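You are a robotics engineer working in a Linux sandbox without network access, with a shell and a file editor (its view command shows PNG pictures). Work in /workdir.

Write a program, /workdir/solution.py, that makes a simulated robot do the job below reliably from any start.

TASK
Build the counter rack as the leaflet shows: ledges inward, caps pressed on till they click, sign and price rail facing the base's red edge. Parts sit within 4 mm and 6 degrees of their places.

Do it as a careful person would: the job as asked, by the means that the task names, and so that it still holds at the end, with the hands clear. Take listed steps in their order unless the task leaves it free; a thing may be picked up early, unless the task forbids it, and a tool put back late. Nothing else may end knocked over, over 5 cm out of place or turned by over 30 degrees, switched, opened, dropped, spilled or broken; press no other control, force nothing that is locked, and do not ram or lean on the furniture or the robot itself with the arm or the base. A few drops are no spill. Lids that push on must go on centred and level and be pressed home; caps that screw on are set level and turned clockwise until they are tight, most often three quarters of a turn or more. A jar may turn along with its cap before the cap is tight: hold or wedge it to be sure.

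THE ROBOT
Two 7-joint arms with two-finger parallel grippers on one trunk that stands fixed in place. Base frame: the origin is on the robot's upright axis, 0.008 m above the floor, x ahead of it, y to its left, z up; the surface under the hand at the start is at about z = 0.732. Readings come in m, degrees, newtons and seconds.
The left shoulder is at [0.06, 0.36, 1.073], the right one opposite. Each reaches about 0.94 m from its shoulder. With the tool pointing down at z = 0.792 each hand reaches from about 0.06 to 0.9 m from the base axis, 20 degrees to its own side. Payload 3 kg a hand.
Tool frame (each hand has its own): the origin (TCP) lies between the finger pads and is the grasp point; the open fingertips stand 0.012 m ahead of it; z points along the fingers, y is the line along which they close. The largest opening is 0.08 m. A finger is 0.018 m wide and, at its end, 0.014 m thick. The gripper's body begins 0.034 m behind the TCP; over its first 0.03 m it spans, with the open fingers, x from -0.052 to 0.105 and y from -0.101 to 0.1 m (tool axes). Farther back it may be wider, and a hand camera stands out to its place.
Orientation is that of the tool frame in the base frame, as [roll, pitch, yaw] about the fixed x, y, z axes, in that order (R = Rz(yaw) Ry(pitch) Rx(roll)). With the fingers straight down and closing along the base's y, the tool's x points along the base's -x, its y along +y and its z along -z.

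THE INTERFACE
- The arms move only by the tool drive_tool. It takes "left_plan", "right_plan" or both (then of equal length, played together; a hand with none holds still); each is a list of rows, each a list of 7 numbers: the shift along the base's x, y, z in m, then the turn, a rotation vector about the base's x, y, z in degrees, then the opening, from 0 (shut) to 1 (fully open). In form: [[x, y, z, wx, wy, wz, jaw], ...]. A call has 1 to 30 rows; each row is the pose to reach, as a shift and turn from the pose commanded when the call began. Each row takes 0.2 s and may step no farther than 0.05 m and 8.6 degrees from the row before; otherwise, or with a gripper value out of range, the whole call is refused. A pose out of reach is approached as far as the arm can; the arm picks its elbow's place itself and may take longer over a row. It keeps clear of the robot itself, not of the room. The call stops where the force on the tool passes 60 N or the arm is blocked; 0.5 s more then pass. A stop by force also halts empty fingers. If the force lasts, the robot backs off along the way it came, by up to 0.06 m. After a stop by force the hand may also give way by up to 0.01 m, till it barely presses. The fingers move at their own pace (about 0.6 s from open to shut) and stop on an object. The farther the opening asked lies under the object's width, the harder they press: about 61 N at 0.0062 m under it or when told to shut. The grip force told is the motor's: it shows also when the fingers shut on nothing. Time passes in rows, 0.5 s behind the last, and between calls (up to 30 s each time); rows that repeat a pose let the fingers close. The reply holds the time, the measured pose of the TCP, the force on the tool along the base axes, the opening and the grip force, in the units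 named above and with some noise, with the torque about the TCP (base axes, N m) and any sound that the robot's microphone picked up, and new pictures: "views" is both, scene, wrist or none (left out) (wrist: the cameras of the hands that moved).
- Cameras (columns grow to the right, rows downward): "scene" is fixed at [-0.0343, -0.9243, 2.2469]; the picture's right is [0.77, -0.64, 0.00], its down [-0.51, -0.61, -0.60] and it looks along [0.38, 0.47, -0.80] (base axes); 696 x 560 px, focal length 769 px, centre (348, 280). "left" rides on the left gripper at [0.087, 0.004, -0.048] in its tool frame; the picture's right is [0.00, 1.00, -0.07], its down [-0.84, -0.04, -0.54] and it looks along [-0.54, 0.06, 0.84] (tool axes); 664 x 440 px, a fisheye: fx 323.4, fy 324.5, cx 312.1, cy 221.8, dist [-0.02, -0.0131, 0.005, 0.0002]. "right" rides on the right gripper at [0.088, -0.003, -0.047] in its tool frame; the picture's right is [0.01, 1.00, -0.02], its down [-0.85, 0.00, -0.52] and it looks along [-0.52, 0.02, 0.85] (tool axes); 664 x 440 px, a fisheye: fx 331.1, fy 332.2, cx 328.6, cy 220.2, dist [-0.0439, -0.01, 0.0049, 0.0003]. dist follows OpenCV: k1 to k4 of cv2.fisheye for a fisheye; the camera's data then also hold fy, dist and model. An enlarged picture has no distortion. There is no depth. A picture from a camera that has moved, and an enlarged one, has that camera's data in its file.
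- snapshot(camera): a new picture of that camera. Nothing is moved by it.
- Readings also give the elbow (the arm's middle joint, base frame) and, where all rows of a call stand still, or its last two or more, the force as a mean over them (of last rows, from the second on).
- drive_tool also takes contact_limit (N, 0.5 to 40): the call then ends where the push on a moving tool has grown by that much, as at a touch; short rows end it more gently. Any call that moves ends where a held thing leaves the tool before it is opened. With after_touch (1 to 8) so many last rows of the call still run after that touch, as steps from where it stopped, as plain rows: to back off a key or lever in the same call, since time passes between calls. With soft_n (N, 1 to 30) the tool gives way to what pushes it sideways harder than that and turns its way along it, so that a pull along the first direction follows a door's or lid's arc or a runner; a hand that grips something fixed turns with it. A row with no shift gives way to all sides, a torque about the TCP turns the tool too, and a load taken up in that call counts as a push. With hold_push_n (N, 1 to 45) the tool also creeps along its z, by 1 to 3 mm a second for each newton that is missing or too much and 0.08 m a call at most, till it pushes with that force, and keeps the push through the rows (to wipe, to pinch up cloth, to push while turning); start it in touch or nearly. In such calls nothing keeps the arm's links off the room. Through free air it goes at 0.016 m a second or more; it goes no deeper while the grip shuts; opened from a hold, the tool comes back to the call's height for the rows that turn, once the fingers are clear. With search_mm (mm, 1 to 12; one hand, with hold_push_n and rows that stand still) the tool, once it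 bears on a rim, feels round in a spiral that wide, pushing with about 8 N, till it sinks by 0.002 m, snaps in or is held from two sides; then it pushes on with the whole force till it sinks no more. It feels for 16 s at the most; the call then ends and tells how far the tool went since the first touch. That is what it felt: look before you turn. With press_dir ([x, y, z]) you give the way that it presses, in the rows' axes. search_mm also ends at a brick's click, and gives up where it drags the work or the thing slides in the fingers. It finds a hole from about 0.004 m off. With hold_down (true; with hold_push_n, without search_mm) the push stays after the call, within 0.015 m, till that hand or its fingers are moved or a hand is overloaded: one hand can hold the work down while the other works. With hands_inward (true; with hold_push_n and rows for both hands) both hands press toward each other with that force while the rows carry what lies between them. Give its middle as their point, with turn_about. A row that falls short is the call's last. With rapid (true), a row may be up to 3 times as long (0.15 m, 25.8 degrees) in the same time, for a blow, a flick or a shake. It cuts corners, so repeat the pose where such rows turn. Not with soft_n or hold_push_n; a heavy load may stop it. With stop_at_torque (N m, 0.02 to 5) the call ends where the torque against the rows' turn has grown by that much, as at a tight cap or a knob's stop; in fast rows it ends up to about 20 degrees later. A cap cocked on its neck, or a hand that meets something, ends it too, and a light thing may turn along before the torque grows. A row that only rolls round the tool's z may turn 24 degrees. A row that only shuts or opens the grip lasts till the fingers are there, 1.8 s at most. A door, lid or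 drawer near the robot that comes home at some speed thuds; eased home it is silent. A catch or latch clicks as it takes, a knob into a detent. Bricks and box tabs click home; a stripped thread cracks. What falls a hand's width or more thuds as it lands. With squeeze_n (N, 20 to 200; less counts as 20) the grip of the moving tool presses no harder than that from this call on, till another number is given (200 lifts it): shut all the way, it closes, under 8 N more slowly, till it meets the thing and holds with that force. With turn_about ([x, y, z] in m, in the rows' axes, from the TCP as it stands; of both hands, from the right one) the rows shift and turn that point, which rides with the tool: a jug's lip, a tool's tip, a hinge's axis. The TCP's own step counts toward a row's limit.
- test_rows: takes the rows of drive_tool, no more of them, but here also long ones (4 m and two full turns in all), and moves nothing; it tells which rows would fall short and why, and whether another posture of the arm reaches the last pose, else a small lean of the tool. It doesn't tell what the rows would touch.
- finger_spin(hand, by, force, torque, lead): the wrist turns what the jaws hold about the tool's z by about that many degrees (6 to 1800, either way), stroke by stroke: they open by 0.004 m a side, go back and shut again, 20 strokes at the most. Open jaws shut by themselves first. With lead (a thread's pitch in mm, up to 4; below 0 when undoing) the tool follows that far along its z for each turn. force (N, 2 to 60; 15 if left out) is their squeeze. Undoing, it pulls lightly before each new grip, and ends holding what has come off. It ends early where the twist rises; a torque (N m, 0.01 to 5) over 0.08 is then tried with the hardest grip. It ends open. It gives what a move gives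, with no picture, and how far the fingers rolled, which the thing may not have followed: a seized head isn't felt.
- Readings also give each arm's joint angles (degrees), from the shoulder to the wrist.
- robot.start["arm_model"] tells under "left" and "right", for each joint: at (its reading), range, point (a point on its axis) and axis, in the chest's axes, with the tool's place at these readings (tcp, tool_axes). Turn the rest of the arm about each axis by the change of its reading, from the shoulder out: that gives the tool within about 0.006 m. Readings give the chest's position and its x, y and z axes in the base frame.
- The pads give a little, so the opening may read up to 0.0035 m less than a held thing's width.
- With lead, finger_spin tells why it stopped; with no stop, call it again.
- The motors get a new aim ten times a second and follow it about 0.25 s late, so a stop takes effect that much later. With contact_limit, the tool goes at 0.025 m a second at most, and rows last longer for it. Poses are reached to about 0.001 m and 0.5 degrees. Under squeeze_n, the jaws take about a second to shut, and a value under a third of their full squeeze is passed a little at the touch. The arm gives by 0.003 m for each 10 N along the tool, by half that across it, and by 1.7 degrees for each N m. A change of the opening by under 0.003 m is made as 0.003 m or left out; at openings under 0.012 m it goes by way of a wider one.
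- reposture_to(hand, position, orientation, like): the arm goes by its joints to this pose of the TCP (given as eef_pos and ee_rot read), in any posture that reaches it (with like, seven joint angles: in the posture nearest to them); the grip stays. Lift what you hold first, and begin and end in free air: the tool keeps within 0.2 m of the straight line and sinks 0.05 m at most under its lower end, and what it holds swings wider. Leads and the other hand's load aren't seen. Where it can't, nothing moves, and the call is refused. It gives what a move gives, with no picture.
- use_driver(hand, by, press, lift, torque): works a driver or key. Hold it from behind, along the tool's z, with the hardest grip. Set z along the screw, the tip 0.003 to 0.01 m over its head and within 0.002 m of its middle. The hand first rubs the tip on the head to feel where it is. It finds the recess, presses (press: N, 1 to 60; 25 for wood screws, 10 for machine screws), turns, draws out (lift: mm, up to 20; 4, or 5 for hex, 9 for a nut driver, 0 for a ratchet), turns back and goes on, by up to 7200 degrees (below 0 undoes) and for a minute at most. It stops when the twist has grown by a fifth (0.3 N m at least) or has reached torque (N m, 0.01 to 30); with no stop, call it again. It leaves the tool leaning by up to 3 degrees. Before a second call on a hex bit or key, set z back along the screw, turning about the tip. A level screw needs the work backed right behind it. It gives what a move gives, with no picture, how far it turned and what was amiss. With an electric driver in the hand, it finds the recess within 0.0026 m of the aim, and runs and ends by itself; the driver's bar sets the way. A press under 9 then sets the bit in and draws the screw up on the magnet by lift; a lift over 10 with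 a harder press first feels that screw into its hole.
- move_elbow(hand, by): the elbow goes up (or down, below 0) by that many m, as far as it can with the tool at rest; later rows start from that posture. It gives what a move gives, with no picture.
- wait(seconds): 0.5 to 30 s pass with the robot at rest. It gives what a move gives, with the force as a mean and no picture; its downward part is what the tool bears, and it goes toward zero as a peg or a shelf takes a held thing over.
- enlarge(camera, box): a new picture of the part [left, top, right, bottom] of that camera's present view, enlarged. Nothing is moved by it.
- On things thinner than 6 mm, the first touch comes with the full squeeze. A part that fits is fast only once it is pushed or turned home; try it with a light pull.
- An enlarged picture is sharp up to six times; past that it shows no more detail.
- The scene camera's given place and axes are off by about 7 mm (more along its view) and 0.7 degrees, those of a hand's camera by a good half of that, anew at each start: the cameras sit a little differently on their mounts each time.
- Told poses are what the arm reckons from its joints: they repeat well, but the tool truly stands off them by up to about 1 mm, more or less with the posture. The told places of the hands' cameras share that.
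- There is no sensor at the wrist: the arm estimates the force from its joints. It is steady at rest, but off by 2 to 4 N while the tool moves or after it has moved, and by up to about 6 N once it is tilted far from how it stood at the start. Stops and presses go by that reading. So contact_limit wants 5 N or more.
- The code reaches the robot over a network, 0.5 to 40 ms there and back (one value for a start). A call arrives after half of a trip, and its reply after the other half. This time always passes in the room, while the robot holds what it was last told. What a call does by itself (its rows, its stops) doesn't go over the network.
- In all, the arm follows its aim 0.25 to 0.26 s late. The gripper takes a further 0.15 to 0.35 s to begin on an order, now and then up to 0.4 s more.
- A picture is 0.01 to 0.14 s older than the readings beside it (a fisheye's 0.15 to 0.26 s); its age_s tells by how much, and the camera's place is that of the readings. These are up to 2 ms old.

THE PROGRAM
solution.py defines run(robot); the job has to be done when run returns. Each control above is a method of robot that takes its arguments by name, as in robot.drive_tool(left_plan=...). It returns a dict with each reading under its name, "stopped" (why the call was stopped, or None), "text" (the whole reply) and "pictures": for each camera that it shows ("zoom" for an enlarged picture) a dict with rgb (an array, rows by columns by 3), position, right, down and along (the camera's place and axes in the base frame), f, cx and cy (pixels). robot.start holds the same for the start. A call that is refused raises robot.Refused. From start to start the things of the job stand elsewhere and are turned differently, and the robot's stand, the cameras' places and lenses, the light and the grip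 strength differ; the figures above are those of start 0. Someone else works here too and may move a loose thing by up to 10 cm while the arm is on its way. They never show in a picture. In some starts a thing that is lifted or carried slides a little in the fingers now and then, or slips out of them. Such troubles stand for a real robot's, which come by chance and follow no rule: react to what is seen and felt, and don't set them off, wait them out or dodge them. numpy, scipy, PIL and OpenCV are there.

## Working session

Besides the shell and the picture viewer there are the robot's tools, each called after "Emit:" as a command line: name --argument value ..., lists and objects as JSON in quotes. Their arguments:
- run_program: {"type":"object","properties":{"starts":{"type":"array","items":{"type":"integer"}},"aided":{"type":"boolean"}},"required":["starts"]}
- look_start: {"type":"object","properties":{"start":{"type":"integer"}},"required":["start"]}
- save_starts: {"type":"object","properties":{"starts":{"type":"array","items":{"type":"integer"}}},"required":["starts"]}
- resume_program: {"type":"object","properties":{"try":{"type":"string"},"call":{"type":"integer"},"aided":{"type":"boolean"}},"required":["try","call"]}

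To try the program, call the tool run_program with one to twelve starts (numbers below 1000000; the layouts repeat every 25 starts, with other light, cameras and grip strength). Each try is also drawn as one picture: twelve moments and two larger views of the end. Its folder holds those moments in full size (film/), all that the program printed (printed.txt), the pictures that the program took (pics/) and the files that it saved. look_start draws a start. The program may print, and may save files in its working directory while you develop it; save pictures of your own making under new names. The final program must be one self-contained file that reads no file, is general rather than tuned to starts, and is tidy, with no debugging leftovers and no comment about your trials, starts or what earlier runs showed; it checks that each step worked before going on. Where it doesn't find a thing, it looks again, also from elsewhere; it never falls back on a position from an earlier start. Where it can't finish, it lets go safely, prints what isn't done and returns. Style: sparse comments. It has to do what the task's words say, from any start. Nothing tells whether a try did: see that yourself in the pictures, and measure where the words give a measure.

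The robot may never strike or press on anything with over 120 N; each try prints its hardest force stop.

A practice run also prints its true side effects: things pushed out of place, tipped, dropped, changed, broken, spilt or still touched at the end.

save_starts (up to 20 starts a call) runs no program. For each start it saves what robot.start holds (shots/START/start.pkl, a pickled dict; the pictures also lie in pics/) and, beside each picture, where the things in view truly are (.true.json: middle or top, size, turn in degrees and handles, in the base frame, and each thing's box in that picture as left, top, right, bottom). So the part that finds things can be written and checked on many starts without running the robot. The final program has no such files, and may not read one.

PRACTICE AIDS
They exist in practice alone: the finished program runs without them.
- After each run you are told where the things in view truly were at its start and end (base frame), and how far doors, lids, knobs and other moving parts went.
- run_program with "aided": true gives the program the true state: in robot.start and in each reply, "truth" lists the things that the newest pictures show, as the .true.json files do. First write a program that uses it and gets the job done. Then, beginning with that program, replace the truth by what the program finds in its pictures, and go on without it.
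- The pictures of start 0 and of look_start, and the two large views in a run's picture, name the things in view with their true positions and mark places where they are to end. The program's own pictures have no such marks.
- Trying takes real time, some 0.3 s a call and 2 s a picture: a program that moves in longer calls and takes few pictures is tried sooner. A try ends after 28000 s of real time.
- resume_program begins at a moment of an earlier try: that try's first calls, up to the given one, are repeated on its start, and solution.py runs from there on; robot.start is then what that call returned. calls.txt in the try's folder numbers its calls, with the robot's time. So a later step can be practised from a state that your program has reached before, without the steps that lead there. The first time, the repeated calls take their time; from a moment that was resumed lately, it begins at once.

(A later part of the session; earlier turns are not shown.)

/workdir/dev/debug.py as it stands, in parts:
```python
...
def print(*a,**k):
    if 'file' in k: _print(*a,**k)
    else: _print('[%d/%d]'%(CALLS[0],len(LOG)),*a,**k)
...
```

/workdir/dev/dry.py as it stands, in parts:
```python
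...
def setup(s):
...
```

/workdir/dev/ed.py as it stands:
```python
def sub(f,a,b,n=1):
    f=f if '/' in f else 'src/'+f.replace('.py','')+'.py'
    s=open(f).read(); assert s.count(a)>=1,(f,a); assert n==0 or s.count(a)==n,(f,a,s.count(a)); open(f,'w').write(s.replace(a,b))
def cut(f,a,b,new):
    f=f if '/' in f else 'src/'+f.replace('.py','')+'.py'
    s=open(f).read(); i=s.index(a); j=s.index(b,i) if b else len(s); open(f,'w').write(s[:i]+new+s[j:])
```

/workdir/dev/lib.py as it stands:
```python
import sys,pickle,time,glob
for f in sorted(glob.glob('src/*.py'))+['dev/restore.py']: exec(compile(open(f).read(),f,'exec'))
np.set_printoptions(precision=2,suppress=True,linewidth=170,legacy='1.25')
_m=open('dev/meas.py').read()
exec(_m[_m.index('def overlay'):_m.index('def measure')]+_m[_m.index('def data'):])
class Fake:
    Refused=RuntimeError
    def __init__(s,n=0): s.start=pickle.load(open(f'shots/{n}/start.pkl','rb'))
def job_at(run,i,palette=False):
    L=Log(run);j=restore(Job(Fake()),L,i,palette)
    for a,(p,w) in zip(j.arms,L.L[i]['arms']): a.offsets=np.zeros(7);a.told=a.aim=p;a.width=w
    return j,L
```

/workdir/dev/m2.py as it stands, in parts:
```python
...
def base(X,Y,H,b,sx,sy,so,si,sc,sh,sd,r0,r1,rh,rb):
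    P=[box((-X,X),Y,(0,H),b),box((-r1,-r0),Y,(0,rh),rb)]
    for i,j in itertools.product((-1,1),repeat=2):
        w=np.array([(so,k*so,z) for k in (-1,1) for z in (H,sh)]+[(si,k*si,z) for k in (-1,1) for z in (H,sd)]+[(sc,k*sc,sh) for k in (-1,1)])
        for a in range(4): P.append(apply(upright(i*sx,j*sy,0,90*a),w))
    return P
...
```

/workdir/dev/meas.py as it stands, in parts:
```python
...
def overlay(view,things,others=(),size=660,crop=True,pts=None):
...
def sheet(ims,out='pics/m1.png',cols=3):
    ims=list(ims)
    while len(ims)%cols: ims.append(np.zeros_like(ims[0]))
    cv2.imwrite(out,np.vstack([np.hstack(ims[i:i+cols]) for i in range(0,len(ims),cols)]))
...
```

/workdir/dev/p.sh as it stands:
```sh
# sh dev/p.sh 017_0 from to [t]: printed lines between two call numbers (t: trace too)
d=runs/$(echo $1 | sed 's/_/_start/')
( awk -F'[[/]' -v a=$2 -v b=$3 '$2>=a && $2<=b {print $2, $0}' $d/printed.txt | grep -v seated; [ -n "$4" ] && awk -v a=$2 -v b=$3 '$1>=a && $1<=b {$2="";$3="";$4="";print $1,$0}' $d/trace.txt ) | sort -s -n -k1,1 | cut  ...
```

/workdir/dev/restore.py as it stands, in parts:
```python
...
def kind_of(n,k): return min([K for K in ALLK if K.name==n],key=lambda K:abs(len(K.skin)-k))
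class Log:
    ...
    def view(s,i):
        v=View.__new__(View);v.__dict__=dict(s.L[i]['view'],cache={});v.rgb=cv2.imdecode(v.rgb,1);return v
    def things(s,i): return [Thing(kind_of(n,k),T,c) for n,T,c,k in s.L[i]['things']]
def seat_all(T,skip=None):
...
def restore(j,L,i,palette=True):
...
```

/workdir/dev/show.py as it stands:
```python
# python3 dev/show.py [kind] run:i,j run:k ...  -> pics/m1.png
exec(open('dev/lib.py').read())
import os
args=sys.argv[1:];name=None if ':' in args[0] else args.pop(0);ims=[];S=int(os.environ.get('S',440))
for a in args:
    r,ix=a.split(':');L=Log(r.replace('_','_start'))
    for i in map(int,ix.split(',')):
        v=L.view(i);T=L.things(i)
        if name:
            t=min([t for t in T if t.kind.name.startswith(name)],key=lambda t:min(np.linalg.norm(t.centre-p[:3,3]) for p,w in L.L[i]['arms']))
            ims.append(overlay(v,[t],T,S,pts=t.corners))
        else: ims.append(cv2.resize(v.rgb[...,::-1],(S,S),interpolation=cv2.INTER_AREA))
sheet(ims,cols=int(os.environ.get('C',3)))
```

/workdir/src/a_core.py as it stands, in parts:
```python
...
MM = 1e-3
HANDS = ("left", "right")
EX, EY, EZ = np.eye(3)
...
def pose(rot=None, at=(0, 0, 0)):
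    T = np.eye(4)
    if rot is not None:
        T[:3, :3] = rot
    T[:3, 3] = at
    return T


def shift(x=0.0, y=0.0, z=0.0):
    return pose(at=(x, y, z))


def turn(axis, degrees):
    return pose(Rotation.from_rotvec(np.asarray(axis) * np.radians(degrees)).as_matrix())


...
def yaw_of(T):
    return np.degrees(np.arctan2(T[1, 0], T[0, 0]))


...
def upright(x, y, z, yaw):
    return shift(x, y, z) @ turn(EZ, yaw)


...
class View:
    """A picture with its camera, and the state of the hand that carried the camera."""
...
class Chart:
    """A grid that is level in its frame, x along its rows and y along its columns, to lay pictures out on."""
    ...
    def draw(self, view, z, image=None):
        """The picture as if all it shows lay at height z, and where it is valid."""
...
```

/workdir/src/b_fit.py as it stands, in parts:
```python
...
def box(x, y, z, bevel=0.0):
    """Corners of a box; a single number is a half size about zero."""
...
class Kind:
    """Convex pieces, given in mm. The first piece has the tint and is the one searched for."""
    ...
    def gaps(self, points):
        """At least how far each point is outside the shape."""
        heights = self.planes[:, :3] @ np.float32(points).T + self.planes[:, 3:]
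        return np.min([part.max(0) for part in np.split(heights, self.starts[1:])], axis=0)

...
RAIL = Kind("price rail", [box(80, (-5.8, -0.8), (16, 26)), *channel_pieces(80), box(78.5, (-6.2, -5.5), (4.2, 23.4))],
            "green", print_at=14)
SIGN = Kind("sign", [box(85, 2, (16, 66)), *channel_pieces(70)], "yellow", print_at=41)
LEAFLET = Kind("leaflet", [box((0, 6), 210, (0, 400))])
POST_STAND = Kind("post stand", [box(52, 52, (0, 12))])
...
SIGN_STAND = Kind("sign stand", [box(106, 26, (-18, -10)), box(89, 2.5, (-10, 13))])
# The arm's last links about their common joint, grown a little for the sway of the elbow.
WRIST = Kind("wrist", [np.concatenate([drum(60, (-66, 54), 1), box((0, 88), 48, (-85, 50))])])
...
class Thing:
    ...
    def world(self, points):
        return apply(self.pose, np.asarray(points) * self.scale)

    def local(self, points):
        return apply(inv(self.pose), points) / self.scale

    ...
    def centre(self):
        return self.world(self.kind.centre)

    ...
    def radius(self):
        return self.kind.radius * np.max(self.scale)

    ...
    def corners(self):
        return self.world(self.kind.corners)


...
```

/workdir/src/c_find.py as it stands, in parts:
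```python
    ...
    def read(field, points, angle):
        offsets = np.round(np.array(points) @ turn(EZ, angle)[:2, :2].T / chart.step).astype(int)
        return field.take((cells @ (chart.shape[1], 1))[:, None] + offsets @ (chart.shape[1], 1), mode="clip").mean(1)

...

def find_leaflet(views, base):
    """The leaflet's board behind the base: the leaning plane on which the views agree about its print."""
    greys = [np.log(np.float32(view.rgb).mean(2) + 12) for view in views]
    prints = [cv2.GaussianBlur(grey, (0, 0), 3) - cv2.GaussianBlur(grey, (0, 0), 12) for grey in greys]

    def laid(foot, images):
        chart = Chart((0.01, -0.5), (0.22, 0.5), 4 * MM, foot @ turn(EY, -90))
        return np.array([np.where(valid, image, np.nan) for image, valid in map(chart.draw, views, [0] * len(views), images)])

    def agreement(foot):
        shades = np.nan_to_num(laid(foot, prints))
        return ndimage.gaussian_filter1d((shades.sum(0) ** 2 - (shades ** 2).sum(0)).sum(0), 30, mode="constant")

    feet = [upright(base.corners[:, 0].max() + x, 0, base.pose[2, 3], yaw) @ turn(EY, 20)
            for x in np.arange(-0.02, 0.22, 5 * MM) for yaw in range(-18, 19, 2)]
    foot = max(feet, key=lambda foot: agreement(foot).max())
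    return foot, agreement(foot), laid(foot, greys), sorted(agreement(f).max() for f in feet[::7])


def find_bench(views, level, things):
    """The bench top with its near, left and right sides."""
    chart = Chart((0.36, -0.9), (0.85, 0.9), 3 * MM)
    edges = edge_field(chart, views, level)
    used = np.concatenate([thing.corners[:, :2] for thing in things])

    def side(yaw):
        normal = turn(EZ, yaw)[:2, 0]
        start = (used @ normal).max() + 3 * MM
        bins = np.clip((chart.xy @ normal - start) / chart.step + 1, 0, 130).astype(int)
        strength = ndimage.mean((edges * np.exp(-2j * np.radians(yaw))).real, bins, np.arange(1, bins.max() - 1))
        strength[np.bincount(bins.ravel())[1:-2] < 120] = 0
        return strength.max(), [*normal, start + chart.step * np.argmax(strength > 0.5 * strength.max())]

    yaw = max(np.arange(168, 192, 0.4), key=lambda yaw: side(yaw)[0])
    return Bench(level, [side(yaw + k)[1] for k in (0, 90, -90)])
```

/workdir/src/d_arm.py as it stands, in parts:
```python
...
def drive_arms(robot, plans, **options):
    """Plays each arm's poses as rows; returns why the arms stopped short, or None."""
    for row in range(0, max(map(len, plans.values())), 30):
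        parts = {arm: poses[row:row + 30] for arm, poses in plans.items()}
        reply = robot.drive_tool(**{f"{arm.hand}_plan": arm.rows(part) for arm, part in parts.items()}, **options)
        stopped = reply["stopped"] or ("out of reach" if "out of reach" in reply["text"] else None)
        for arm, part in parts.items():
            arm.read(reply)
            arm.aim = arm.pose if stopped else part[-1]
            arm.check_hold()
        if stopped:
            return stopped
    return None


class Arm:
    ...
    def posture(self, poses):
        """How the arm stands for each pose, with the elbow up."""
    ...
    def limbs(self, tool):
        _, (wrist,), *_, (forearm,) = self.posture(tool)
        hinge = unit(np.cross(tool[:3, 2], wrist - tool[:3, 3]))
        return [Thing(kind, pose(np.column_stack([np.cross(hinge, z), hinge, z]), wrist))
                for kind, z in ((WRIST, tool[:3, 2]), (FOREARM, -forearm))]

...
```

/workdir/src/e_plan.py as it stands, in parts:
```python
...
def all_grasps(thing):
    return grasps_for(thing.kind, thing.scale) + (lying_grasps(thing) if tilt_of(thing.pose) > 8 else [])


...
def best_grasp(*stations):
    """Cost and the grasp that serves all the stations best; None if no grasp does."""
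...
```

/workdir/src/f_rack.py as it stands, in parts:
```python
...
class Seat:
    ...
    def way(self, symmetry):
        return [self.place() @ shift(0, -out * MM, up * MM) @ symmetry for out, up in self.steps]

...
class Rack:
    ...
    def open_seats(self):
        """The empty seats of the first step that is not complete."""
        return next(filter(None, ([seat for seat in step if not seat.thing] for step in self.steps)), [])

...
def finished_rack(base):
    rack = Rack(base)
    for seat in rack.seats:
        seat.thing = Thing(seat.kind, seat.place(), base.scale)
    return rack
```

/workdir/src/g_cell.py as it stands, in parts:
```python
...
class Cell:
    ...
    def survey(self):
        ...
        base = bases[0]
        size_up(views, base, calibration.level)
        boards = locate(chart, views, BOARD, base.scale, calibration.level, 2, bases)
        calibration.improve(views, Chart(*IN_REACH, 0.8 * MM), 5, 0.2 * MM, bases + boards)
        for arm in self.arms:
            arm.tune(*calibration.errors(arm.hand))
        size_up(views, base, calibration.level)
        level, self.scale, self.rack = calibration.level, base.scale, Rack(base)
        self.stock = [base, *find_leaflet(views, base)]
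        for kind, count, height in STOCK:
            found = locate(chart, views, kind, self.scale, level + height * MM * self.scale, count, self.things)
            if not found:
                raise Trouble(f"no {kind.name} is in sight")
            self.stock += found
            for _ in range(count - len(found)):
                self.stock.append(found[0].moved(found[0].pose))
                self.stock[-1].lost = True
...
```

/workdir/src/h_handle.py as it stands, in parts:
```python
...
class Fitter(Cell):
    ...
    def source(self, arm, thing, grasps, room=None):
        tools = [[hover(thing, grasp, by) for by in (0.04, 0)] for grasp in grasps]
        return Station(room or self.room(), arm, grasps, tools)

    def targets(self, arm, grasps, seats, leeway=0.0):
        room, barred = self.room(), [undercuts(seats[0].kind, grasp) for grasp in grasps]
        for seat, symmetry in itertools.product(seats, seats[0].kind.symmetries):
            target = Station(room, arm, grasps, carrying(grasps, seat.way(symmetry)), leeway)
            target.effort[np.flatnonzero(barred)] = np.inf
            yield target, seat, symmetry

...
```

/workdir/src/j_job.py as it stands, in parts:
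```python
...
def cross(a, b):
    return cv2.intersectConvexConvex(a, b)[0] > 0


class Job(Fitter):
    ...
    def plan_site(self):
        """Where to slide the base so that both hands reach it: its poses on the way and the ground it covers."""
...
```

View /workdir/pics/m1.png

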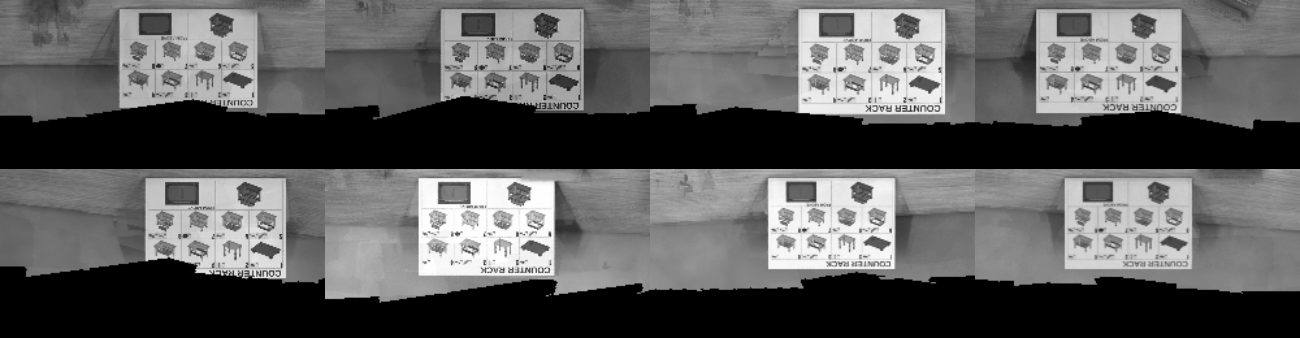

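```bash
cd /workdir && export OMP_NUM_THREADS=1; cat > /tmp/e.py <<'E'
exec(open('dev/ed.py').read())
cut('c_find','def find_leaflet','def find_bench','''def find_leaflet(views, base):
    """The leaflet's board behind the base: the leaning plane on which the views agree about its print."""
    greys = [np.log(np.float32(view.rgb).mean(2) + 12) for view in views]
    prints = [cv2.GaussianBlur(grey, (0, 0), 3) - cv2.GaussianBlur(grey, (0, 0), 12) for grey in greys]

    def lay_out(foot, images):
        chart = Chart((0.01, -0.56), (0.2, 0.56), 4 * MM, foot @ turn(EY, -90))
        shades, valid = map(np.array, zip(*(chart.draw(view, 0, image) for view, image in zip(views, images))))
        return shades * valid, valid, chart.xy[0, :, 1]

    def agreement(foot):
        shades = lay_out(foot, prints)[0]
        return (shades.sum(0) ** 2).sum() - (shades ** 2).sum()

    foot = max((upright(base.corners[:, 0].max() + x, 0, base.pose[2, 3], yaw) @ turn(EY, 30)
                for x in np.arange(-0.03, 0.24, 5 * MM) for yaw in range(-18, 19, 2)), key=agreement)
    shades, valid, y = lay_out(foot, greys)
    brightness = np.percentile(shades.sum(0) / np.maximum(valid.sum(0), 1), 90, axis=0)
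    rise = ndimage.gaussian_filter1d(brightness, 1.5, order=1) * ndimage.binary_erosion(brightness > 0, iterations=8)
    widths = y - y[:, None]
    i, j = np.unravel_index(np.argmax((rise[:, None] - rise) * (np.abs(widths - 0.42) < 0.08)), widths.shape)
    return Thing(LEAFLET, foot @ shift(y=(y[i] + y[j]) / 2), widths[i, j] / 0.42)


''')
sub('b_fit','LEAFLET = Kind("leaflet", [box((0, 6), 210, (0, 400))])','LEAFLET = Kind("leaflet", [box((-8, 0), 214, (0, 320))])')
sub('g_cell','[base, *find_leaflet(views, base)]','[base, find_leaflet(views, base)]')
sub('b_fit','self.kind.radius * np.max(self.scale)','self.kind.radius * self.scale')
sub('dev/restore.py',"return [Thing(kind_of(n,k),T,c) for n,T,c,k in s.L[i]['things']]","return [Thing(kind_of(n,k),T if np.isscalar(c) else T@turn(EY,10),np.max(c)) for n,T,c,k in s.L[i]['things']]")
E
python3 /tmp/e.py; cat > dev/leaf.py <<'E'
# leaflet as found in all logs
exec(open('dev/lib.py').read())
import os
for d in sorted(glob.glob('runs/0[12378]*_start*'))[int(sys.argv[1])::2]:
    r=os.path.basename(d)
    if r[:3]<'017' or not os.path.exists(d+'/log.pkl'): continue
    L=Log(r)
    if len(L.L)<24 or 'sweep' not in L.L[0]['by']: continue
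    t=find_leaflet([L.view(i) for i in range(20)],L.things(21)[0])
    n=int(r.split('start')[1])
    print(n%25,r,(t.pose[:2,3]*1e3).round(),round(yaw_of(t.pose),1),round(t.scale,2))
E
(python3 dev/leaf.py 0 & python3 dev/leaf.py 1; wait) | sort -n
```

```text
0 017_start0 [935.  -0.] -4.0 1.07
1 018_start26 [954.   2.] 2.0 1.08
1 027_start26 [954.   2.] 2.0 1.08
1 028_start176 [954.   2.] 2.0 1.08
2 017_start2 [991.  76.] 2.0 1.05
2 018_start27 [991.  76.] 2.0 1.05
2 028_start52 [991.  76.] 2.0 1.05
3 017_start3 [1004.   56.] -4.0 0.93
4 018_start29 [912.  78.] 2.0 1.02
4 032_start54 [912.  78.] 2.0 1.02
5 017_start5 [955. 182.] 4.0 1.08
5 028_start55 [955. 182.] 4.0 1.08
6 017_start6 [963. 158.] 12.0 1.04
7 018_start32 [993. -28.] 6.0 0.93
8 032_start58 [952.  -6.] -2.0 1.0
9 017_start9 [ 964. -108.] 4.0 1.05
9 027_start134 [ 964. -110.] 4.0 1.06
10 017_start10 [961. -90.] -2.0 1.06
10 018_start10 [961. -90.] -2.0 1.06
10 027_start110 [961. -92.] -2.0 1.07
10 032_start60 [961. -90.] -2.0 1.06
11 018_start36 [ 943. -156.] 4.0 1.07
11 027_start36 [ 943. -156.] 4.0 1.07Traceback (most recent call last):
  File "/workdir/dev/leaf.py", line 9, in <module>
    t=find_leaflet([L.view(i) for i in range(20)],L.things(21)[0])
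                                                  ~~~~~~~~~~~~^^^
IndexError: list index out of range
```

```bash
cd /workdir && export OMP_NUM_THREADS=1; cat > dev/t.py <<'E'
exec(open('dev/lib.py').read())
for r,i,z in (('032_60',251,.8148),('032_57',349,.7765)):
    j,L=job_at(r,i-1);a=j.arms[0];T=a.pose.copy();print(r,T[:3,3],'z',T[:3,2],'x',T[:3,0]);T[2,3]=z
    P=a.posture(T);print(P)
    for part in [Thing(a.body,T),*a.limbs(T)]:
        g=sorted((round(float(part.kind.gaps(part.local(t.world(t.kind.skin))).min()*1e3)),t.kind.name) for t in j.things)[:3]
        print(part.kind.name,g,part.corners[:,2].min()-j.bench.level)
    print('base',j.rack.base.pose[:3,3],yaw_of(j.rack.base.pose),[s.name for s in j.rack.open_seats()])
    S=L.L[i-1]['view']['screws'];print(S[:,3:])
    def meet(a,b):
        A=np.vstack([np.cross(np.eye(3),S[k,3:]).T for k in (a,b)]);return np.linalg.lstsq(A,np.r_[S[a,:3],S[b,:3]],rcond=None)[0]
    print('wrist',meet(4,5))
E
python3 dev/t.py; grep -n "take price" runs/032_start60/printed.txt; grep -n "take sign" runs/032_start57/printed.txt; ls runs/032_start60 runs/032_start60/film
```

```text
032_60 [0.88 0.22 0.82] z [ 0.29  0.21 -0.93] x [0.51 0.79 0.34]
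Posture(elbow=array([[0.38, 0.29, 1.11]]), wrist=array([[0.74, 0.21, 0.99]]), spare_reach=array([0.02]), roll=array([21.22]), bend=array([47.19]), spin=array([-98.8]), forearm=array([[ 0.84, -0.18, -0.5 ]]))
hand [(41, 'leaflet'), (64, 'price rail'), (70, 'sign stand')] 0.08973582279708192
wrist [(50, 'cap'), (55, 'post'), (73, 'short beam')] 0.17766668332694902
forearm [(50, 'cap'), (55, 'post'), (73, 'short beam')] 0.17341440419305731
base [ 0.65 -0.01  0.74] 7.22431322253633 ['price rail']
[[ 0.    0.   -1.  ]
 [ 0.2   0.98  0.  ]
 [-0.9   0.18 -0.4 ]
 [ 0.21  0.98 -0.03]
 [-0.85  0.19  0.5 ]
 [ 0.38  0.87  0.31]
 [-0.3  -0.21  0.93]]
wrist [0.74 0.21 1.  ]
032_57 [0.85 0.16 0.81] z [ 0.15 -0.21 -0.97] x [-0.55  0.79 -0.26]
Posture(elbow=array([[0.38, 0.29, 1.11]]), wrist=array([[0.73, 0.21, 0.96]]), spare_reach=array([0.02]), roll=array([14.21]), bend=array([45.59]), spin=array([-51.51]), forearm=array([[ 0.81, -0.18, -0.56]]))
hand [(15, 'price rail'), (26, 'sign stand'), (26, 'sign stand')] 0.046421688572947706
wrist [(25, 'cap'), (27, 'post'), (40, 'short beam')] 0.14624579042652786
forearm [(23, 'post'), (25, 'cap'), (35, 'short beam')] 0.1272803453557113
base [ 0.66 -0.02  0.74] 6.100952937385447 ['sign']
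[[ 0.    0.   -1.  ]
 [ 0.18  0.98  0.  ]
 [-0.89  0.16 -0.42]
 [ 0.21  0.98 -0.06]
 [-0.81  0.2   0.54]
 [ 0.11  0.97 -0.2 ]
 [-0.15  0.21  0.97]]
wrist [0.73 0.21 0.99]
454:[1189/245] take price rail left [0.9  0.29 0.77] 0 [ 1.17 -5.12 28.84] [-0.17  0.28 -0.95]
468:[1214/250] take price rail left [0.92 0.27 0.77] 0 [69.96 -4.16 31.14] [-0.34  0.14 -0.93]
488:[1272/262] take price rail left [0.92 0.27 0.77] 0 [67.59 -5.12 31.35] [ 0.    0.28 -0.96]
525:[1389/286] take price rail left [0.92 0.27 0.77] 0 [ 2.25 -5.58 28.39] [-0.32  0.34 -0.88]
562:[1454/292] take sign left [0.92 0.28 0.79] 0 [-14.65  -2.39  67.27] [ 0.16  0.34 -0.93]
673:[1872/382] take sign left [0.83 0.19 0.75] 94 [34.19 10.63 30.9 ] [ 0.26 -0.96  0.07]
runs/032_start60:
calls.txt
film
film.png
log.pkl
pics
printed.txt
solution.py
trace.txt

runs/032_start60/film:
00_0s.png
01_50s.png
02_128s.png
03_208s.png
04_327s.png
05_504s.png
06_815s.png
07_1011s.png
08_1249s.png
09_1540s.png
10_1896s.png
11_2260s.png
```

```bash
cd /workdir && export OMP_NUM_THREADS=1; W=130 sh dev/p.sh 032_60 1100 1470 | grep -vE "grip 0|track|leg|HEARD" | head -70; S=440 python3 dev/show.py 032_60:244,249,250
```

```text
[1102/227]    pressed True [2.4 1.1 6.6] 1.00154088679405
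[1108/229]    costs [[0.6]]
[1108/229] take cap right [ 0.7  -0.27  0.74] 0 [-0.   -1.22 17.52] [ 0.    0.17 -0.98]
[1113/230]    confirm cap 0.98 [-0.02 -0.73] 0.3
[1116/230]    width 21.8 22.4
[1117/230] mount cap 3 right
[1135/234]    pressed True [-0.1 -0.6  6. ] 0.3804916934397884
[1141/236]    costs [[7.7]]
[1141/236] take sign left [0.94 0.26 0.78] 0 [54.07 -2.85 67.23] [ 0.    0.41 -0.91]
[1151/237]    confirm sign 0.96 [0.06 1.67] 0.41
[1154/237]    width 3.6 3.9
[1155/237] mount sign left
[1176/241]    touch 1 0 [ 1.  -0.8  1.8] [-0.25 -0.59 11.96]
[1181/243]    slid 0.7 0.81
[1189/245]    costs [[2.8]]
[1189/245] take price rail left [0.9  0.29 0.77] 0 [ 1.17 -5.12 28.84] [-0.17  0.28 -0.95]
[1195/246]    jogged 0.47 0.88 [ 20.31 -12.51]
[1195/246]    confirm price rail 0.88 [ 20.31 -12.51] 0.38
[1195/246] Setback: a price rail stands otherwise than it seemed
[1214/250]    rack 0.7 [-2.21 -1.74] 1.08
[1214/250]    costs [[6.5]]
[1214/250] take price rail left [0.92 0.27 0.77] 0 [69.96 -4.16 31.14] [-0.34  0.14 -0.93]
[1222/251]    confirm price rail 0.97 [-0.09  0.25] 0.01
[1223/251]   LEANT ['the left forearm leant on something, up to 13 N']
[1224/251]   LEANT ['the left forearm leant on something, up to 26 N']
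[1225/251]   LEANT ['the left forearm leant on something, up to 37 N']
[1226/251]   LEANT ['the left forearm leant on something, up to 46 N']
[1227/251]   LEANT ['the left forearm leant on something, up to 67 N']
[1228/251]   LEANT ['the left forearm leant on something, up to 7 N']
[1228/251] Setback: the fingers missed a price rail
[1242/255]    hunt price rail 0.80 0.37 [0.92 0.28 0.77] 16 low 14.3
[1252/258]    hunt price rail 0.84 0.54 [0.92 0.27 0.77] 0 low 16.8
[1272/262]    rack 0.74 [-0.12 -0.07] 0.05
[1272/262]    costs [[7.8]]
[1272/262] take price rail left [0.92 0.27 0.77] 0 [67.59 -5.12 31.35] [ 0.    0.28 -0.96]
[1282/263]    confirm price rail 0.98 [-0.09 -0.52] 0.25
[1285/263]    width 3.4 4.8
[1286/263] Setback: a price rail slipped out of the fingers
[1302/267]    hunt price rail 0.84 0.44 [0.92 0.27 0.77] 2 low 18.1
[1312/270]    hunt price rail 0.70 0.51 [0.92 0.27 0.76] 17 low 14.5
[1332/274]    rack 0.79 [-0.15  0.08] 0.03
[1332/274]    costs [[99]]
[1332/274]    costs [[99]]
[1332/274] tug price rail [-0.04 -0.04  0.  ] 5.83375
[1342/275]    jogged 0.64 0.67 [-17.62  -0.41]
[1342/275]    confirm price rail 0.64 [-0.08 -0.42] 0.01
[1343/275]   LEANT ['the left forearm leant on something, up to 11 N']
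[1344/275]   LEANT ['the left forearm leant on something, up to 20 N']
[1345/275]   LEANT ['the left forearm leant on something, up to 30 N']
[1346/275]   LEANT ['the left forearm leant on something, up to 40 N']
[1347/275]   LEANT ['the left forearm leant on something, up to 69 N']
[1348/275]   LEANT ['the left forearm leant on something, up to 10 N']
[1348/275] Setback: the fingers missed a price rail
[1361/279]    hunt price rail 0.82 0.44 [0.92 0.27 0.77] 1 low 17.4
[1370/282]    hunt price rail 0.87 0.56 [0.92 0.27 0.77] 0 low 16.6
[1389/286]    rack 0.79 [-0.09 -0.1 ] 0.01
[1389/286]    costs [[4.8]]
[1389/286] take price rail left [0.92 0.27 0.77] 0 [ 2.25 -5.58 28.39] [-0.32  0.34 -0.88]
[1399/287]    confirm price rail 0.93 [-0.32  0.09] 0.08
[1404/287]    width 3.6 4.8
[1405/287] mount price rail left
[1448/297]    rack 0.79 [-0.17  0.57] 0.0
[1448/297] straighten left [-13.52   0.    61.07]
```

View /workdir/pics/m1.png

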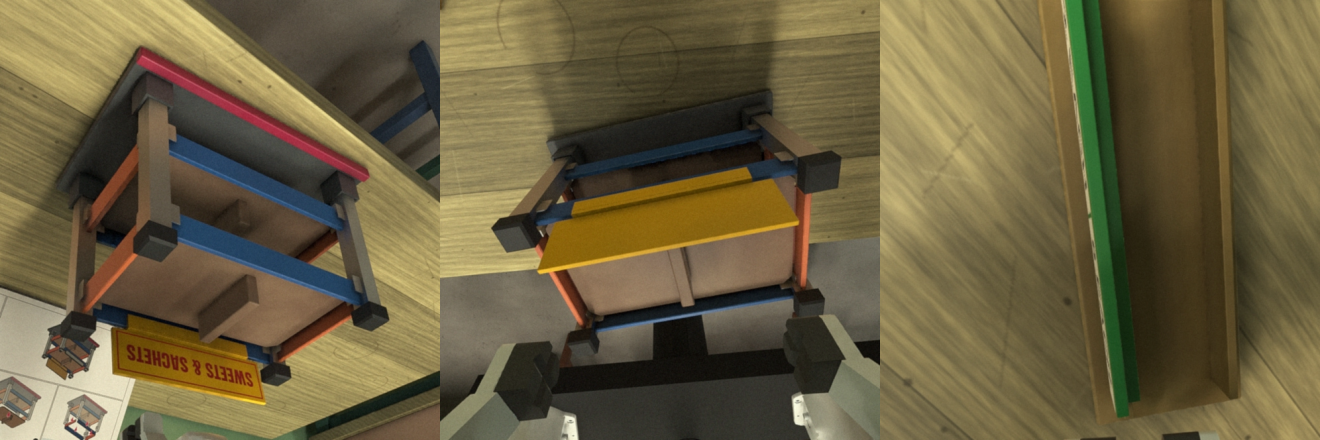

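```bash
cd /workdir && export OMP_NUM_THREADS=1; cat > dev/t.py <<'E'
exec(open('dev/lib.py').read())
ims=[]
for n in (0,3,7):
    R=Fake(n);v=View(R.start['pictures']['scene']);A=[Arm(R,h) for h in HANDS]
    for a in A:
        P=a.limbs(a.pose)[1:];ims.append(overlay(v,P,[],440))
sheet(ims[::2]+ims[1::2],cols=3)
E
python3 dev/t.py
```

```text
(no output)
```

View /workdir/pics/m1.png

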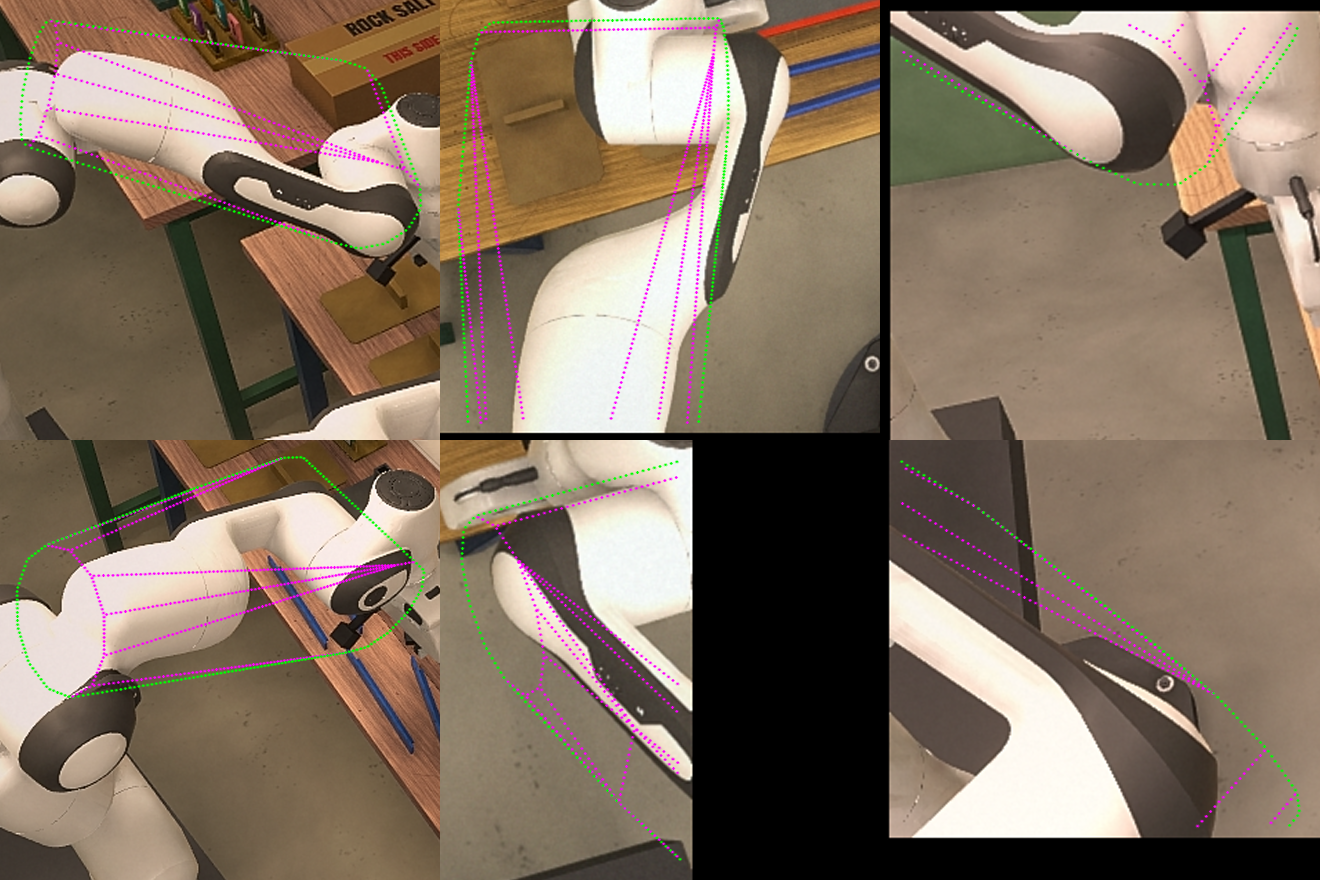

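```bash
cd /workdir && export OMP_NUM_THREADS=1; cat > /tmp/e.py <<'E'
exec(open('dev/ed.py').read())
sub('d_arm','np.column_stack([np.cross(hinge, z), hinge, z])','np.column_stack([np.cross(hinge, z), -self.side * hinge, z])')
sub('d_arm','''reply["stopped"] or ("out of reach" if "out of reach" in reply["text"] else None)''','''reply["stopped"] or next(iter(re.findall("out of reach|leant on something", reply["text"])), None)''')
sub('b_fit',"# The arm's last links about their common joint, grown a little for the sway of the elbow.","# The right arm's last links about their common joint, grown for the elbow's sway; the left arm mirrors them.")
E
python3 /tmp/e.py; cat dev/dry.py dev/alldry.sh; grep -h -o "the [a-z' ]* leant[a-z ]*" runs/*/trace.txt | sort | uniq -c; grep -l LEANT runs/*/printed.txt
```

```text
# kinematic dry run of the planner: python3 dev/dry.py 0 26 2 ...
exec(open('dev/lib.py').read())
import builtins,os
QUIET=('   width','   leg','   pressed')+(() if os.environ.get('V') else ('   costs',))
OUT=[]
def print(*a):
    if not str(a[0]).startswith(QUIET): OUT.append(' '.join(map(str,a)))
def drive_arms(robot,plans,**o):
    for a,p in plans.items():
        if len(p):
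            q=[a.aim,*p];assert max(apart(A,B)[0] for A,B in zip(q,q[1:]))<.05 and max(apart(A,B)[1] for A,B in zip(q,q[1:]))<8.6
            a.aim=a.told=p[-1];ROWS[0]+=len(p)*.2+.5
        a.width=a.jaw or WIDTH[0]
    return None
ROWS=[0];WIDTH=[0]
Arm.rest_for=lambda s,*a:None
Arm.look=lambda s,*a:type('V',(),{})()
Arm.heard_click=True
Arm.swing=Arm.go
Cell.look_together=lambda s,a,p:[0,0]
Cell.confirm=lambda *a:True
Cell.shows=Cell.check_seat=lambda *a:True
Rack.track=lambda *a:1
Rack.register=Rack.take_up_play=Fitter.check_grip=lambda *a,**k:None
Fitter.line_up=lambda s,a:s.watch(a,None)
_seize=Fitter.seize
def seize(s,a,t,g): WIDTH[0]=g.width;_seize(s,a,t,g)
Fitter.seize=seize
_pp=Fitter.plan_passing
def pp(*a):
    r=_pp(*a)
    if r[1]: WIDTH[0]=r[1].width
    return r
Fitter.plan_passing=pp
def setup(s):
    f=f'data/{s}_lay.pkl'
    if not os.path.exists(f):
        V,z,_,_=data(s);T=things_of(s);base=T[0];stock=T+find_leaflet(V,base);P=[t for t in T if t.kind is POST]
        stock.append(Thing(POST_STAND,upright(*np.mean([p.pose[:2,3] for p in P],0),z,yaw_of(P[0].pose)),base.scale))
        stock+=[Thing(POST_CUP if t.kind is POST else SIGN_STAND,t.pose,base.scale) for t in T if t.kind in(POST,RAIL,SIGN)]
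        pickle.dump(([(t.kind.name,t.pose,t.scale,len(t.kind.skin)) for t in stock],z,find_bench(V,z,T[1:]).sides),open(f,'wb'))
    L,z,sides=pickle.load(open(f,'rb'));j=Job(Fake());j.stock=[Thing(kind_of(n,k),T,c) for n,T,c,k in L]
    j.bench=Bench(z,sides);j.scale=j.stock[0].scale;j.rack=Rack(j.stock[0]);j.survey=lambda:None
    return j
def plan_pic(j):
    ch=Chart((.35,-.9),(1.05,.7),2.5*MM);im=np.uint8(np.dstack([(j.bench.margin(ch.xy)>0)*90+130]*3))
    col={'red':(70,70,70),'pale':(255,255,255),'blue':(200,50,0),'orange':(0,120,255),'brown':(40,110,150),'black':(0,0,0),'green':(0,160,0),'yellow':(0,220,220),None:(170,170,170)}
    for t in sorted(j.things,key=lambda t:(t.kind.tint is not None,t.centre[2])): cv2.fillConvexPoly(im,cv2.convexHull(np.int32(ch.pixel(t.corners).round())),col[t.kind.tint])
    return im[::-1,::-1]
if __name__=='__main__' and sys.argv[0].endswith('dry.py'):
  for s in sys.argv[1:]:
    j=setup(s);OUT.clear();ROWS[0]=0;t0=time.time();a=plan_pic(j)
    try:
        j.palette=1;n=0
        while j.rack.open_seats() and not (j.sited and os.environ.get('SITE')):
            was=j.sited;j.step();n+=1;assert n<90
            if j.sited and not was: cv2.imwrite(f'pics/dry{s}.png',np.hstack([a,plan_pic(j)]));aside=[o.split()[1]+('L' if 'left' in o else '') for o in OUT if o.startswith('take')];OUT[:]=[o for o in OUT if o.startswith('base')][-1:]
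    except Trouble as e: OUT.append('TROUBLE %s'%e)
    keep=[o for o in OUT if os.environ.get('V') or o.startswith(('base','TROU','pass','set down'))]
    builtins.print('==',s,'cpu %.0f moves %.0f'%(time.time()-t0,ROWS[0]),'aside',aside,*keep,sep='\n' if os.environ.get('V') else ' ',flush=True)
export OMP_NUM_THREADS=1; python3 dev/dry.py 0 26 2 3 4 5 > /tmp/a.txt 2>&1 & python3 dev/dry.py 6 7 8 9 10 11 > /tmp/b.txt 2>&1; wait; cat /tmp/a.txt /tmp/b.txt | sed 's/base \[.*\])\]//' | cut -c1-220
     16 the left forearm leant on something
     18 the right forearm leant on something
runs/032_start57/printed.txt
runs/032_start60/printed.txt
```

```bash
cd /workdir && export OMP_NUM_THREADS=1; python3 - <<'E'
exec(open('dev/ed.py').read())
sub('dev/dry.py',"j.stock=[Thing(kind_of(n,k),T,c) for n,T,c,k in L]","j.stock=[Thing(kind_of(n,k),T if np.isscalar(c) else shift(.006)@T@turn(EY,10),np.max(c)) for n,T,c,k in L]")
E
timeout 570 sh dev/alldry.sh
```

```text
== 0 cpu 37 moves 658 aside ['long', 'short']  0.3
== 26 cpu 61 moves 775 aside ['long', 'long', 'short', 'long', 'short', 'short', 'cap', 'cap']  0.0
== 2 cpu 45 moves 736 aside ['long', 'long', 'short', 'short', 'cap', 'cap']  0.0
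== 3 cpu 48 moves 699 aside ['long', 'long', 'long', 'short']  0.1
== 4 cpu 50 moves 778 aside ['long', 'long', 'short', 'short', 'short', 'cap']  0.0
== 5 cpu 49 moves 711 aside ['long', 'long', 'short', 'short']  1.2
== 6 cpu 48 moves 730 aside ['long', 'long', 'long', 'short', 'short']  0.0
== 7 cpu 37 moves 702 aside ['long', 'long', 'short', 'cap']  0.0
== 8 cpu 46 moves 657 aside ['long', 'long']  0.0
== 9 cpu 40 moves 735 aside ['long', 'long', 'long', 'short', 'short']  0.0
== 10 cpu 46 moves 709 aside ['long', 'long', 'short', 'cap']  0.0
== 11 cpu 45 moves 715 aside ['long', 'long', 'short', 'cap', 'cap']  0.0
```

```bash
cd /workdir && export OMP_NUM_THREADS=1; cat > dev/stand.py <<'E'
# feasibility of sign / rail picks with stands of other layouts and pushed outwards
src=open('dev/dry.py').read();exec(src[:src.index("if __name__")])
LAY='0 26 2 3 4 5 6 7 8 9 10 11'.split()
for s in LAY[int(sys.argv[1])::2]:
    j=setup(s);way,_=j.plan_site();j.rack.base.pose=way[-1];R=finished_rack(j.rack.base)
    keep=[t for t in j.stock if t.kind in (SIGN,RAIL,SIGN_STAND,LEAFLET)];poses=[t.pose for t in keep]
    sign,rail=[next(t for t in keep if t.kind is k) for k in (SIGN,RAIL)];line=[s,way[-1][:2,3],sign.centre[:2],round(yaw_of(sign.pose)),'reach %.3f'%np.linalg.norm((sign.centre-j.arms[0].shoulder)[:2])]
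    placed=R.sign.thing;c=pose(at=sign.centre)
    for dx,dy,yaw in ((0,0,0),(.03,0,0),(.06,0,0),(0,-.06,0),(.03,-.06,0),(.02,0,20),(.02,0,-20)):
        for t,T in zip(keep,poses): t.pose=shift(dx,dy)@(T if t.kind is LEAFLET else c@turn(EZ,yaw)@inv(c)@T)
        out=[]
        for th,seat in ((sign,R.seats[-2]),(rail,R.seats[-1])):
            R.seats[-1].thing=None;R.sign.thing=None if th is sign else placed
            j.rack=R;j.stock=R.things+[t for t in keep if th is sign or t is not sign]
            a=j.arms[0];G=all_grasps(th);S=j.source(a,th,G)
            out.append('%.0f(%.0f)'%(min(best_grasp(t,S)[0] for t,_,_ in j.targets(a,G,[seat])),best_grasp(S)[0]))
        line.append('/'.join(out))
    builtins.print(*line,flush=True)
E
(python3 dev/stand.py 0 & python3 dev/stand.py 1; wait)
```

```text
0 [ 0.67 -0.04] [0.9  0.23] -94 reach 0.852 4(4)/1(1) inf(inf)/2(2) inf(inf)/4(4) 5(4)/1(1) inf(inf)/3(3) 3(3)/2(2) inf(5)/2(1)
26 [0.66 0.02] [0.94 0.37] 70 reach 0.876 4(4)/3(3) 8(8)/6(6) inf(inf)/inf(inf) 5(5)/4(4) inf(inf)/7(7) inf(inf)/inf(inf) 2(2)/4(4)
2 [0.66 0.01] [0.88 0.36] -123 reach 0.822 1(1)/1(1) 3(2)/1(1) 7(3)/3(2) 1(1)/1(1) 3(2)/1(1) 3(2)/1(1) 2(1)/2(1)
3 [0.64 0.03] [0.87 0.35] 91 reach 0.811 1(1)/1(1) 3(3)/1(1) 6(5)/2(2) 1(1)/1(1) 3(3)/1(1) 2(1)/1(1) 2(2)/1(1)
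4 [0.64 0.02] [0.86 0.34] -91 reach 0.805 1(1)/1(1) 2(2)/2(2) 5(5)/3(3) 1(1)/1(1) 2(2)/3(2) 1(1)/2(1) 2(1)/1(1)
5 [0.64 0.05] [0.85 0.4 ] -83 reach 0.791 1(1)/0(0) 1(1)/0(0) 3(3)/1(1) 0(0)/0(0) 1(1)/0(0) 1(1)/0(0) 1(1)/0(0)
6 [0.64 0.01] [0.86 0.34] -86 reach 0.796 1(1)/1(1) 2(2)/1(1) 4(4)/1(1) 1(1)/1(1) 2(2)/1(1) 1(1)/1(1) 1(1)/1(1)
7 [ 0.66 -0.02] [0.92 0.28] 97 reach 0.860 5(4)/1(1) inf(inf)/2(2) inf(inf)/5(5) 8(4)/1(1) inf(inf)/3(3) inf(3)/2(2) 6(6)/2(2)
8 [ 0.66 -0.03] [0.91 0.22] 91 reach 0.861 5(4)/1(1) inf(inf)/3(3) inf(inf)/6(6) inf(5)/2(2) inf(inf)/4(4) inf(3)/2(2) inf(inf)/2(2)
9 [ 0.65 -0.01] [0.91 0.33] 91 reach 0.855 4(4)/1(1) inf(inf)/2(2) inf(inf)/5(5) 4(4)/1(1) inf(inf)/2(2) inf(4)/2(2) 4(4)/2(2)
11 [ 0.67 -0.03] [0.93 0.24] -72 reach 0.879 3(3)/2(2) 6(6)/3(3) inf(inf)/5(5) 4(4)/3(3) 7(7)/3(3) 2(2)/2(2) inf(inf)/3(3)
10 [ 0.65 -0.01] [0.94 0.26] 58 reach 0.888 5(5)/5(5) inf(inf)/inf(inf) inf(inf)/inf(inf) inf(inf)/inf(inf) inf(inf)/inf(inf) inf(inf)/inf(inf) 5(5)/5(5)
```

```bash
cd /workdir && export OMP_NUM_THREADS=1; grep -n "slid" -B1 -A1 runs/027_start129/printed.txt runs/032_start54/printed.txt runs/032_start57/printed.txt | grep -A1 slid | cut -c1-170 | head -40; W=150 sh dev/p.sh 032_54 880 935 t | head -70
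```

```text
runs/027_start129/printed.txt:338:[933/193]    slid 0.66 0.77
runs/027_start129/printed.txt-339-[933/193]    grip 0.77 [0.86 0.36] [2.24 0.18 1.36] [ 0.06 -9.21  0.03]
--
runs/032_start54/printed.txt:309:[870/176]    slid 0.62 0.79
runs/032_start54/printed.txt-310-[870/176]    grip 0.79 [0.84 0.2 ] [ 2.64 -0.    0.92] [ -0.21 -10.33   0.12]
--
runs/032_start54/printed.txt:313:[876/178]    slid 0.61 0.78
runs/032_start54/printed.txt-314-[876/178]    grip 0.78 [0.84 0.2 ] [-0.09  0.17  5.55] [ 0.04  5.03 -0.  ]
--
runs/032_start57/printed.txt:260:[582/124]    slid 0.74 0.97
runs/032_start57/printed.txt-261-[582/124]    grip 0.97 [0.74] [ 0.48  1.19 -0.3 ] [5.75 1.05 1.94]
--
runs/032_start57/printed.txt:263:[592/126]    slid 0.64 0.93
runs/032_start57/printed.txt-264-[592/126]    grip 0.93 [0.73 0.55] [-0.03  1.45 -0.02] [ 6.86 -1.17  1.5 ]
--
runs/032_start57/printed.txt:555:[1436/290]    slid 0.64 0.78
runs/032_start57/printed.txt-556-[1436/290]    grip 0.78 [0.9  0.28] [ 3.12 -0.1   4.07] [ 0.11 -6.23 -0.04]
880    right [0.7035, 0.1214, 0.9356] [0.7, 0.6, -0.5] 0.0231
[881/178]    pressed False [0.6 0.5 3.2] 5.088104874201416
881    right [0.7039, 0.1216, 0.9354] [0.6, 0.5, 3.2] 0.0231
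882    right [0.7032, 0.1214, 0.9402] [0.2, 0.0, -3.0] 0.0231
883    right [0.7032, 0.1214, 0.9403] [0.1, 0.1, -3.0] 0.031
884    right [0.704, 0.1213, 0.9796] [1.2, 0.3, -2.0] 0.031
885    right [0.7041, 0.1213, 0.9796] [1.3, 0.3, -2.0] 0.0
886    right [0.7023, 0.121, 0.9562] [-1.0, 0.4, 0.3] 0.0
887    right [0.7025, 0.1211, 0.9459] [-1.4, 0.6, 3.3] 0.0
888    right [0.7026, 0.1214, 0.9458] [-1.6, 0.5, 6.5] 0.0
889    right [0.7027, 0.1217, 0.9456] [-1.7, 0.2, 9.4] 0.0
890    right [0.7027, 0.122, 0.9447] [-2.1, 0.4, 12.5] 0.0
891    right [0.7027, 0.122, 0.9446] [-2.1, 0.2, 14.0] 0.0
892    right [0.703, 0.1223, 0.9445] [-2.6, -0.3, 17.9] 0.0
893    right [0.7036, 0.1229, 0.9445] [-2.8, -0.7, 20.7] 0.0
894    right [0.7037, 0.1228, 0.9444] [-3.0, -0.5, 24.8] 0.0
895    right [0.704, 0.123, 0.9442] [-3.0, -0.5, 27.3] 0.0
896    right [0.7041, 0.1234, 0.9447] [-3.4, -0.7, 29.9] 0.0
897    right [0.7042, 0.1235, 0.9447] [-3.7, -0.7, 34.9] 0.0
898    right [0.7042, 0.1235, 0.9446] [-3.8, -0.6, 37.3] 0.0
899    right [0.7044, 0.1237, 0.9446] [-4.6, -1.1, 41.2] 0.0
900    right [0.7046, 0.1241, 0.9444] [-5.1, -1.6, 44.0] 0.0
901    right [0.7047, 0.1244, 0.9443] [-5.1, -0.9, 47.6] 0.0
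[902/178]    pressed False [-5.4 -1.3 50.5] 0.26927318055480765
902    right [0.7046, 0.1244, 0.9443] [-5.4, -1.3, 50.5] 0.0
903    right [0.7023, 0.1217, 0.9458] [-2.3, 1.2, 2.6] 0.0
904    right [0.7022, 0.1215, 0.9843] [-2.7, 1.9, -0.2] 0.0
905    right [0.7022, 0.1214, 0.9843] [-2.6, 1.9, 0.0] 0.08
906    right [0.7022, 0.1214, 0.9843] [-2.6, 2.0, 0.0] 0.08
[908/180]    costs [[0.0, 0.0], [0.0, 0.0]]
[908/180] take cap right [ 0.7  -0.57  0.74] 0 [ 0.   0.  15.6] [ 0.  0. -1.]
909    right [0.5905, 0.0382, 1.0639] [-0.9, 1.6, -1.3] 0.08
910    right [0.6274, -0.1643, 0.9736] [-0.8, -0.9, -2.2] 0.08
911    right [0.6641, -0.3675, 0.8824] [-1.0, 1.2, -1.4] 0.08
912    right [0.6641, -0.3672, 0.8827] [-1.3, 0.8, -0.7] 0.08 right hand out of reach, approached as far as the arm can: row 1
913    right [0.701, -0.5689, 0.7918] [-1.0, 0.5, 1.0] 0.08
914    right [0.7007, -0.5691, 0.7918] [-1.8, 0.9, 0.4] 0.08 right hand out of reach, approached as far as the arm can: row 1
915    right [0.7008, -0.5689, 0.7916] [-1.6, 1.1, 0.5] 0.08
[916/181]    confirm cap 0.97 [0.03 0.15] 0.28
917    right [0.7009, -0.5687, 0.7752] [-1.7, 0.4, 0.0] 0.0367
918    right [0.7006, -0.5687, 0.7515] [-1.8, -0.6, 0.0] 0.0367
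[919/181]    width 23.1 23.5
919    right [0.7007, -0.5686, 0.7515] [-1.5, -0.3, -0.2] 0.0231
[920/181] mount cap 1 right
920    right [0.7007, -0.5688, 0.7869] [-0.8, 1.3, -0.8] 0.0231
921    right [0.7007, -0.569, 0.8268] [-1.1, 0.6, -2.4] 0.0231
922    right [0.6413, -0.3446, 0.902] [-2.4, -1.4, -1.6] 0.0231
923    right [0.5811, -0.1189, 0.9765] [-1.7, 1.1, 0.1] 0.0231
924    right [0.5811, -0.1193, 0.9764] [-1.8, 1.1, 0.0] 0.0231
[926/183]    track 0.71 0.76 [ 1.07 -0.56] 0.11 0.07
[926/183]    grip 0.93 [0.92 0.86] [0.56 0.14 0.17] [ 0.02 -0.56 -0.01]
927    right [0.5836, -0.1223, 0.9765] [-1.9, 1.0, -0.3] 0.0231
928    right [0.5826, -0.1227, 0.9765] [-2.8, 0.9, 0.0] 0.0231
[929/183]    leg 0 [0.01 0.51 0.07] [0.25 0.09 0.32] [-2.4  0.4 -0.3]
929    right [0.5832, -0.1218, 0.9459] [-2.4, 0.4, -0.3] 0.0231
930    right [0.5832, -0.122, 0.9462] [-2.3, 0.4, -0.3] 0.0231
[932/185]    track 0.77 0.77 [-0.1  -0.17] 0.03 0.09
[932/185]    grip 0.87 [0.92 0.7 ] [ 0.27 -0.02  0.06] [ 0.03  0.71 -0.04]
933    right [0.5833, -0.1227, 0.946] [-2.5, 0.4, -0.4] 0.0231
[934/185]    leg 1 [-0.24  0.21  0.21] [0.03 0.02 0.25] [-2.9  0.  -0.4]
934    right [0.5831, -0.1226, 0.9321] [-2.9, 0.0, -0.4] 0.0231
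935    right [0.5837, -0.1225, 0.9321] [-3.3, -0.4, 4.8] 0.0231
```

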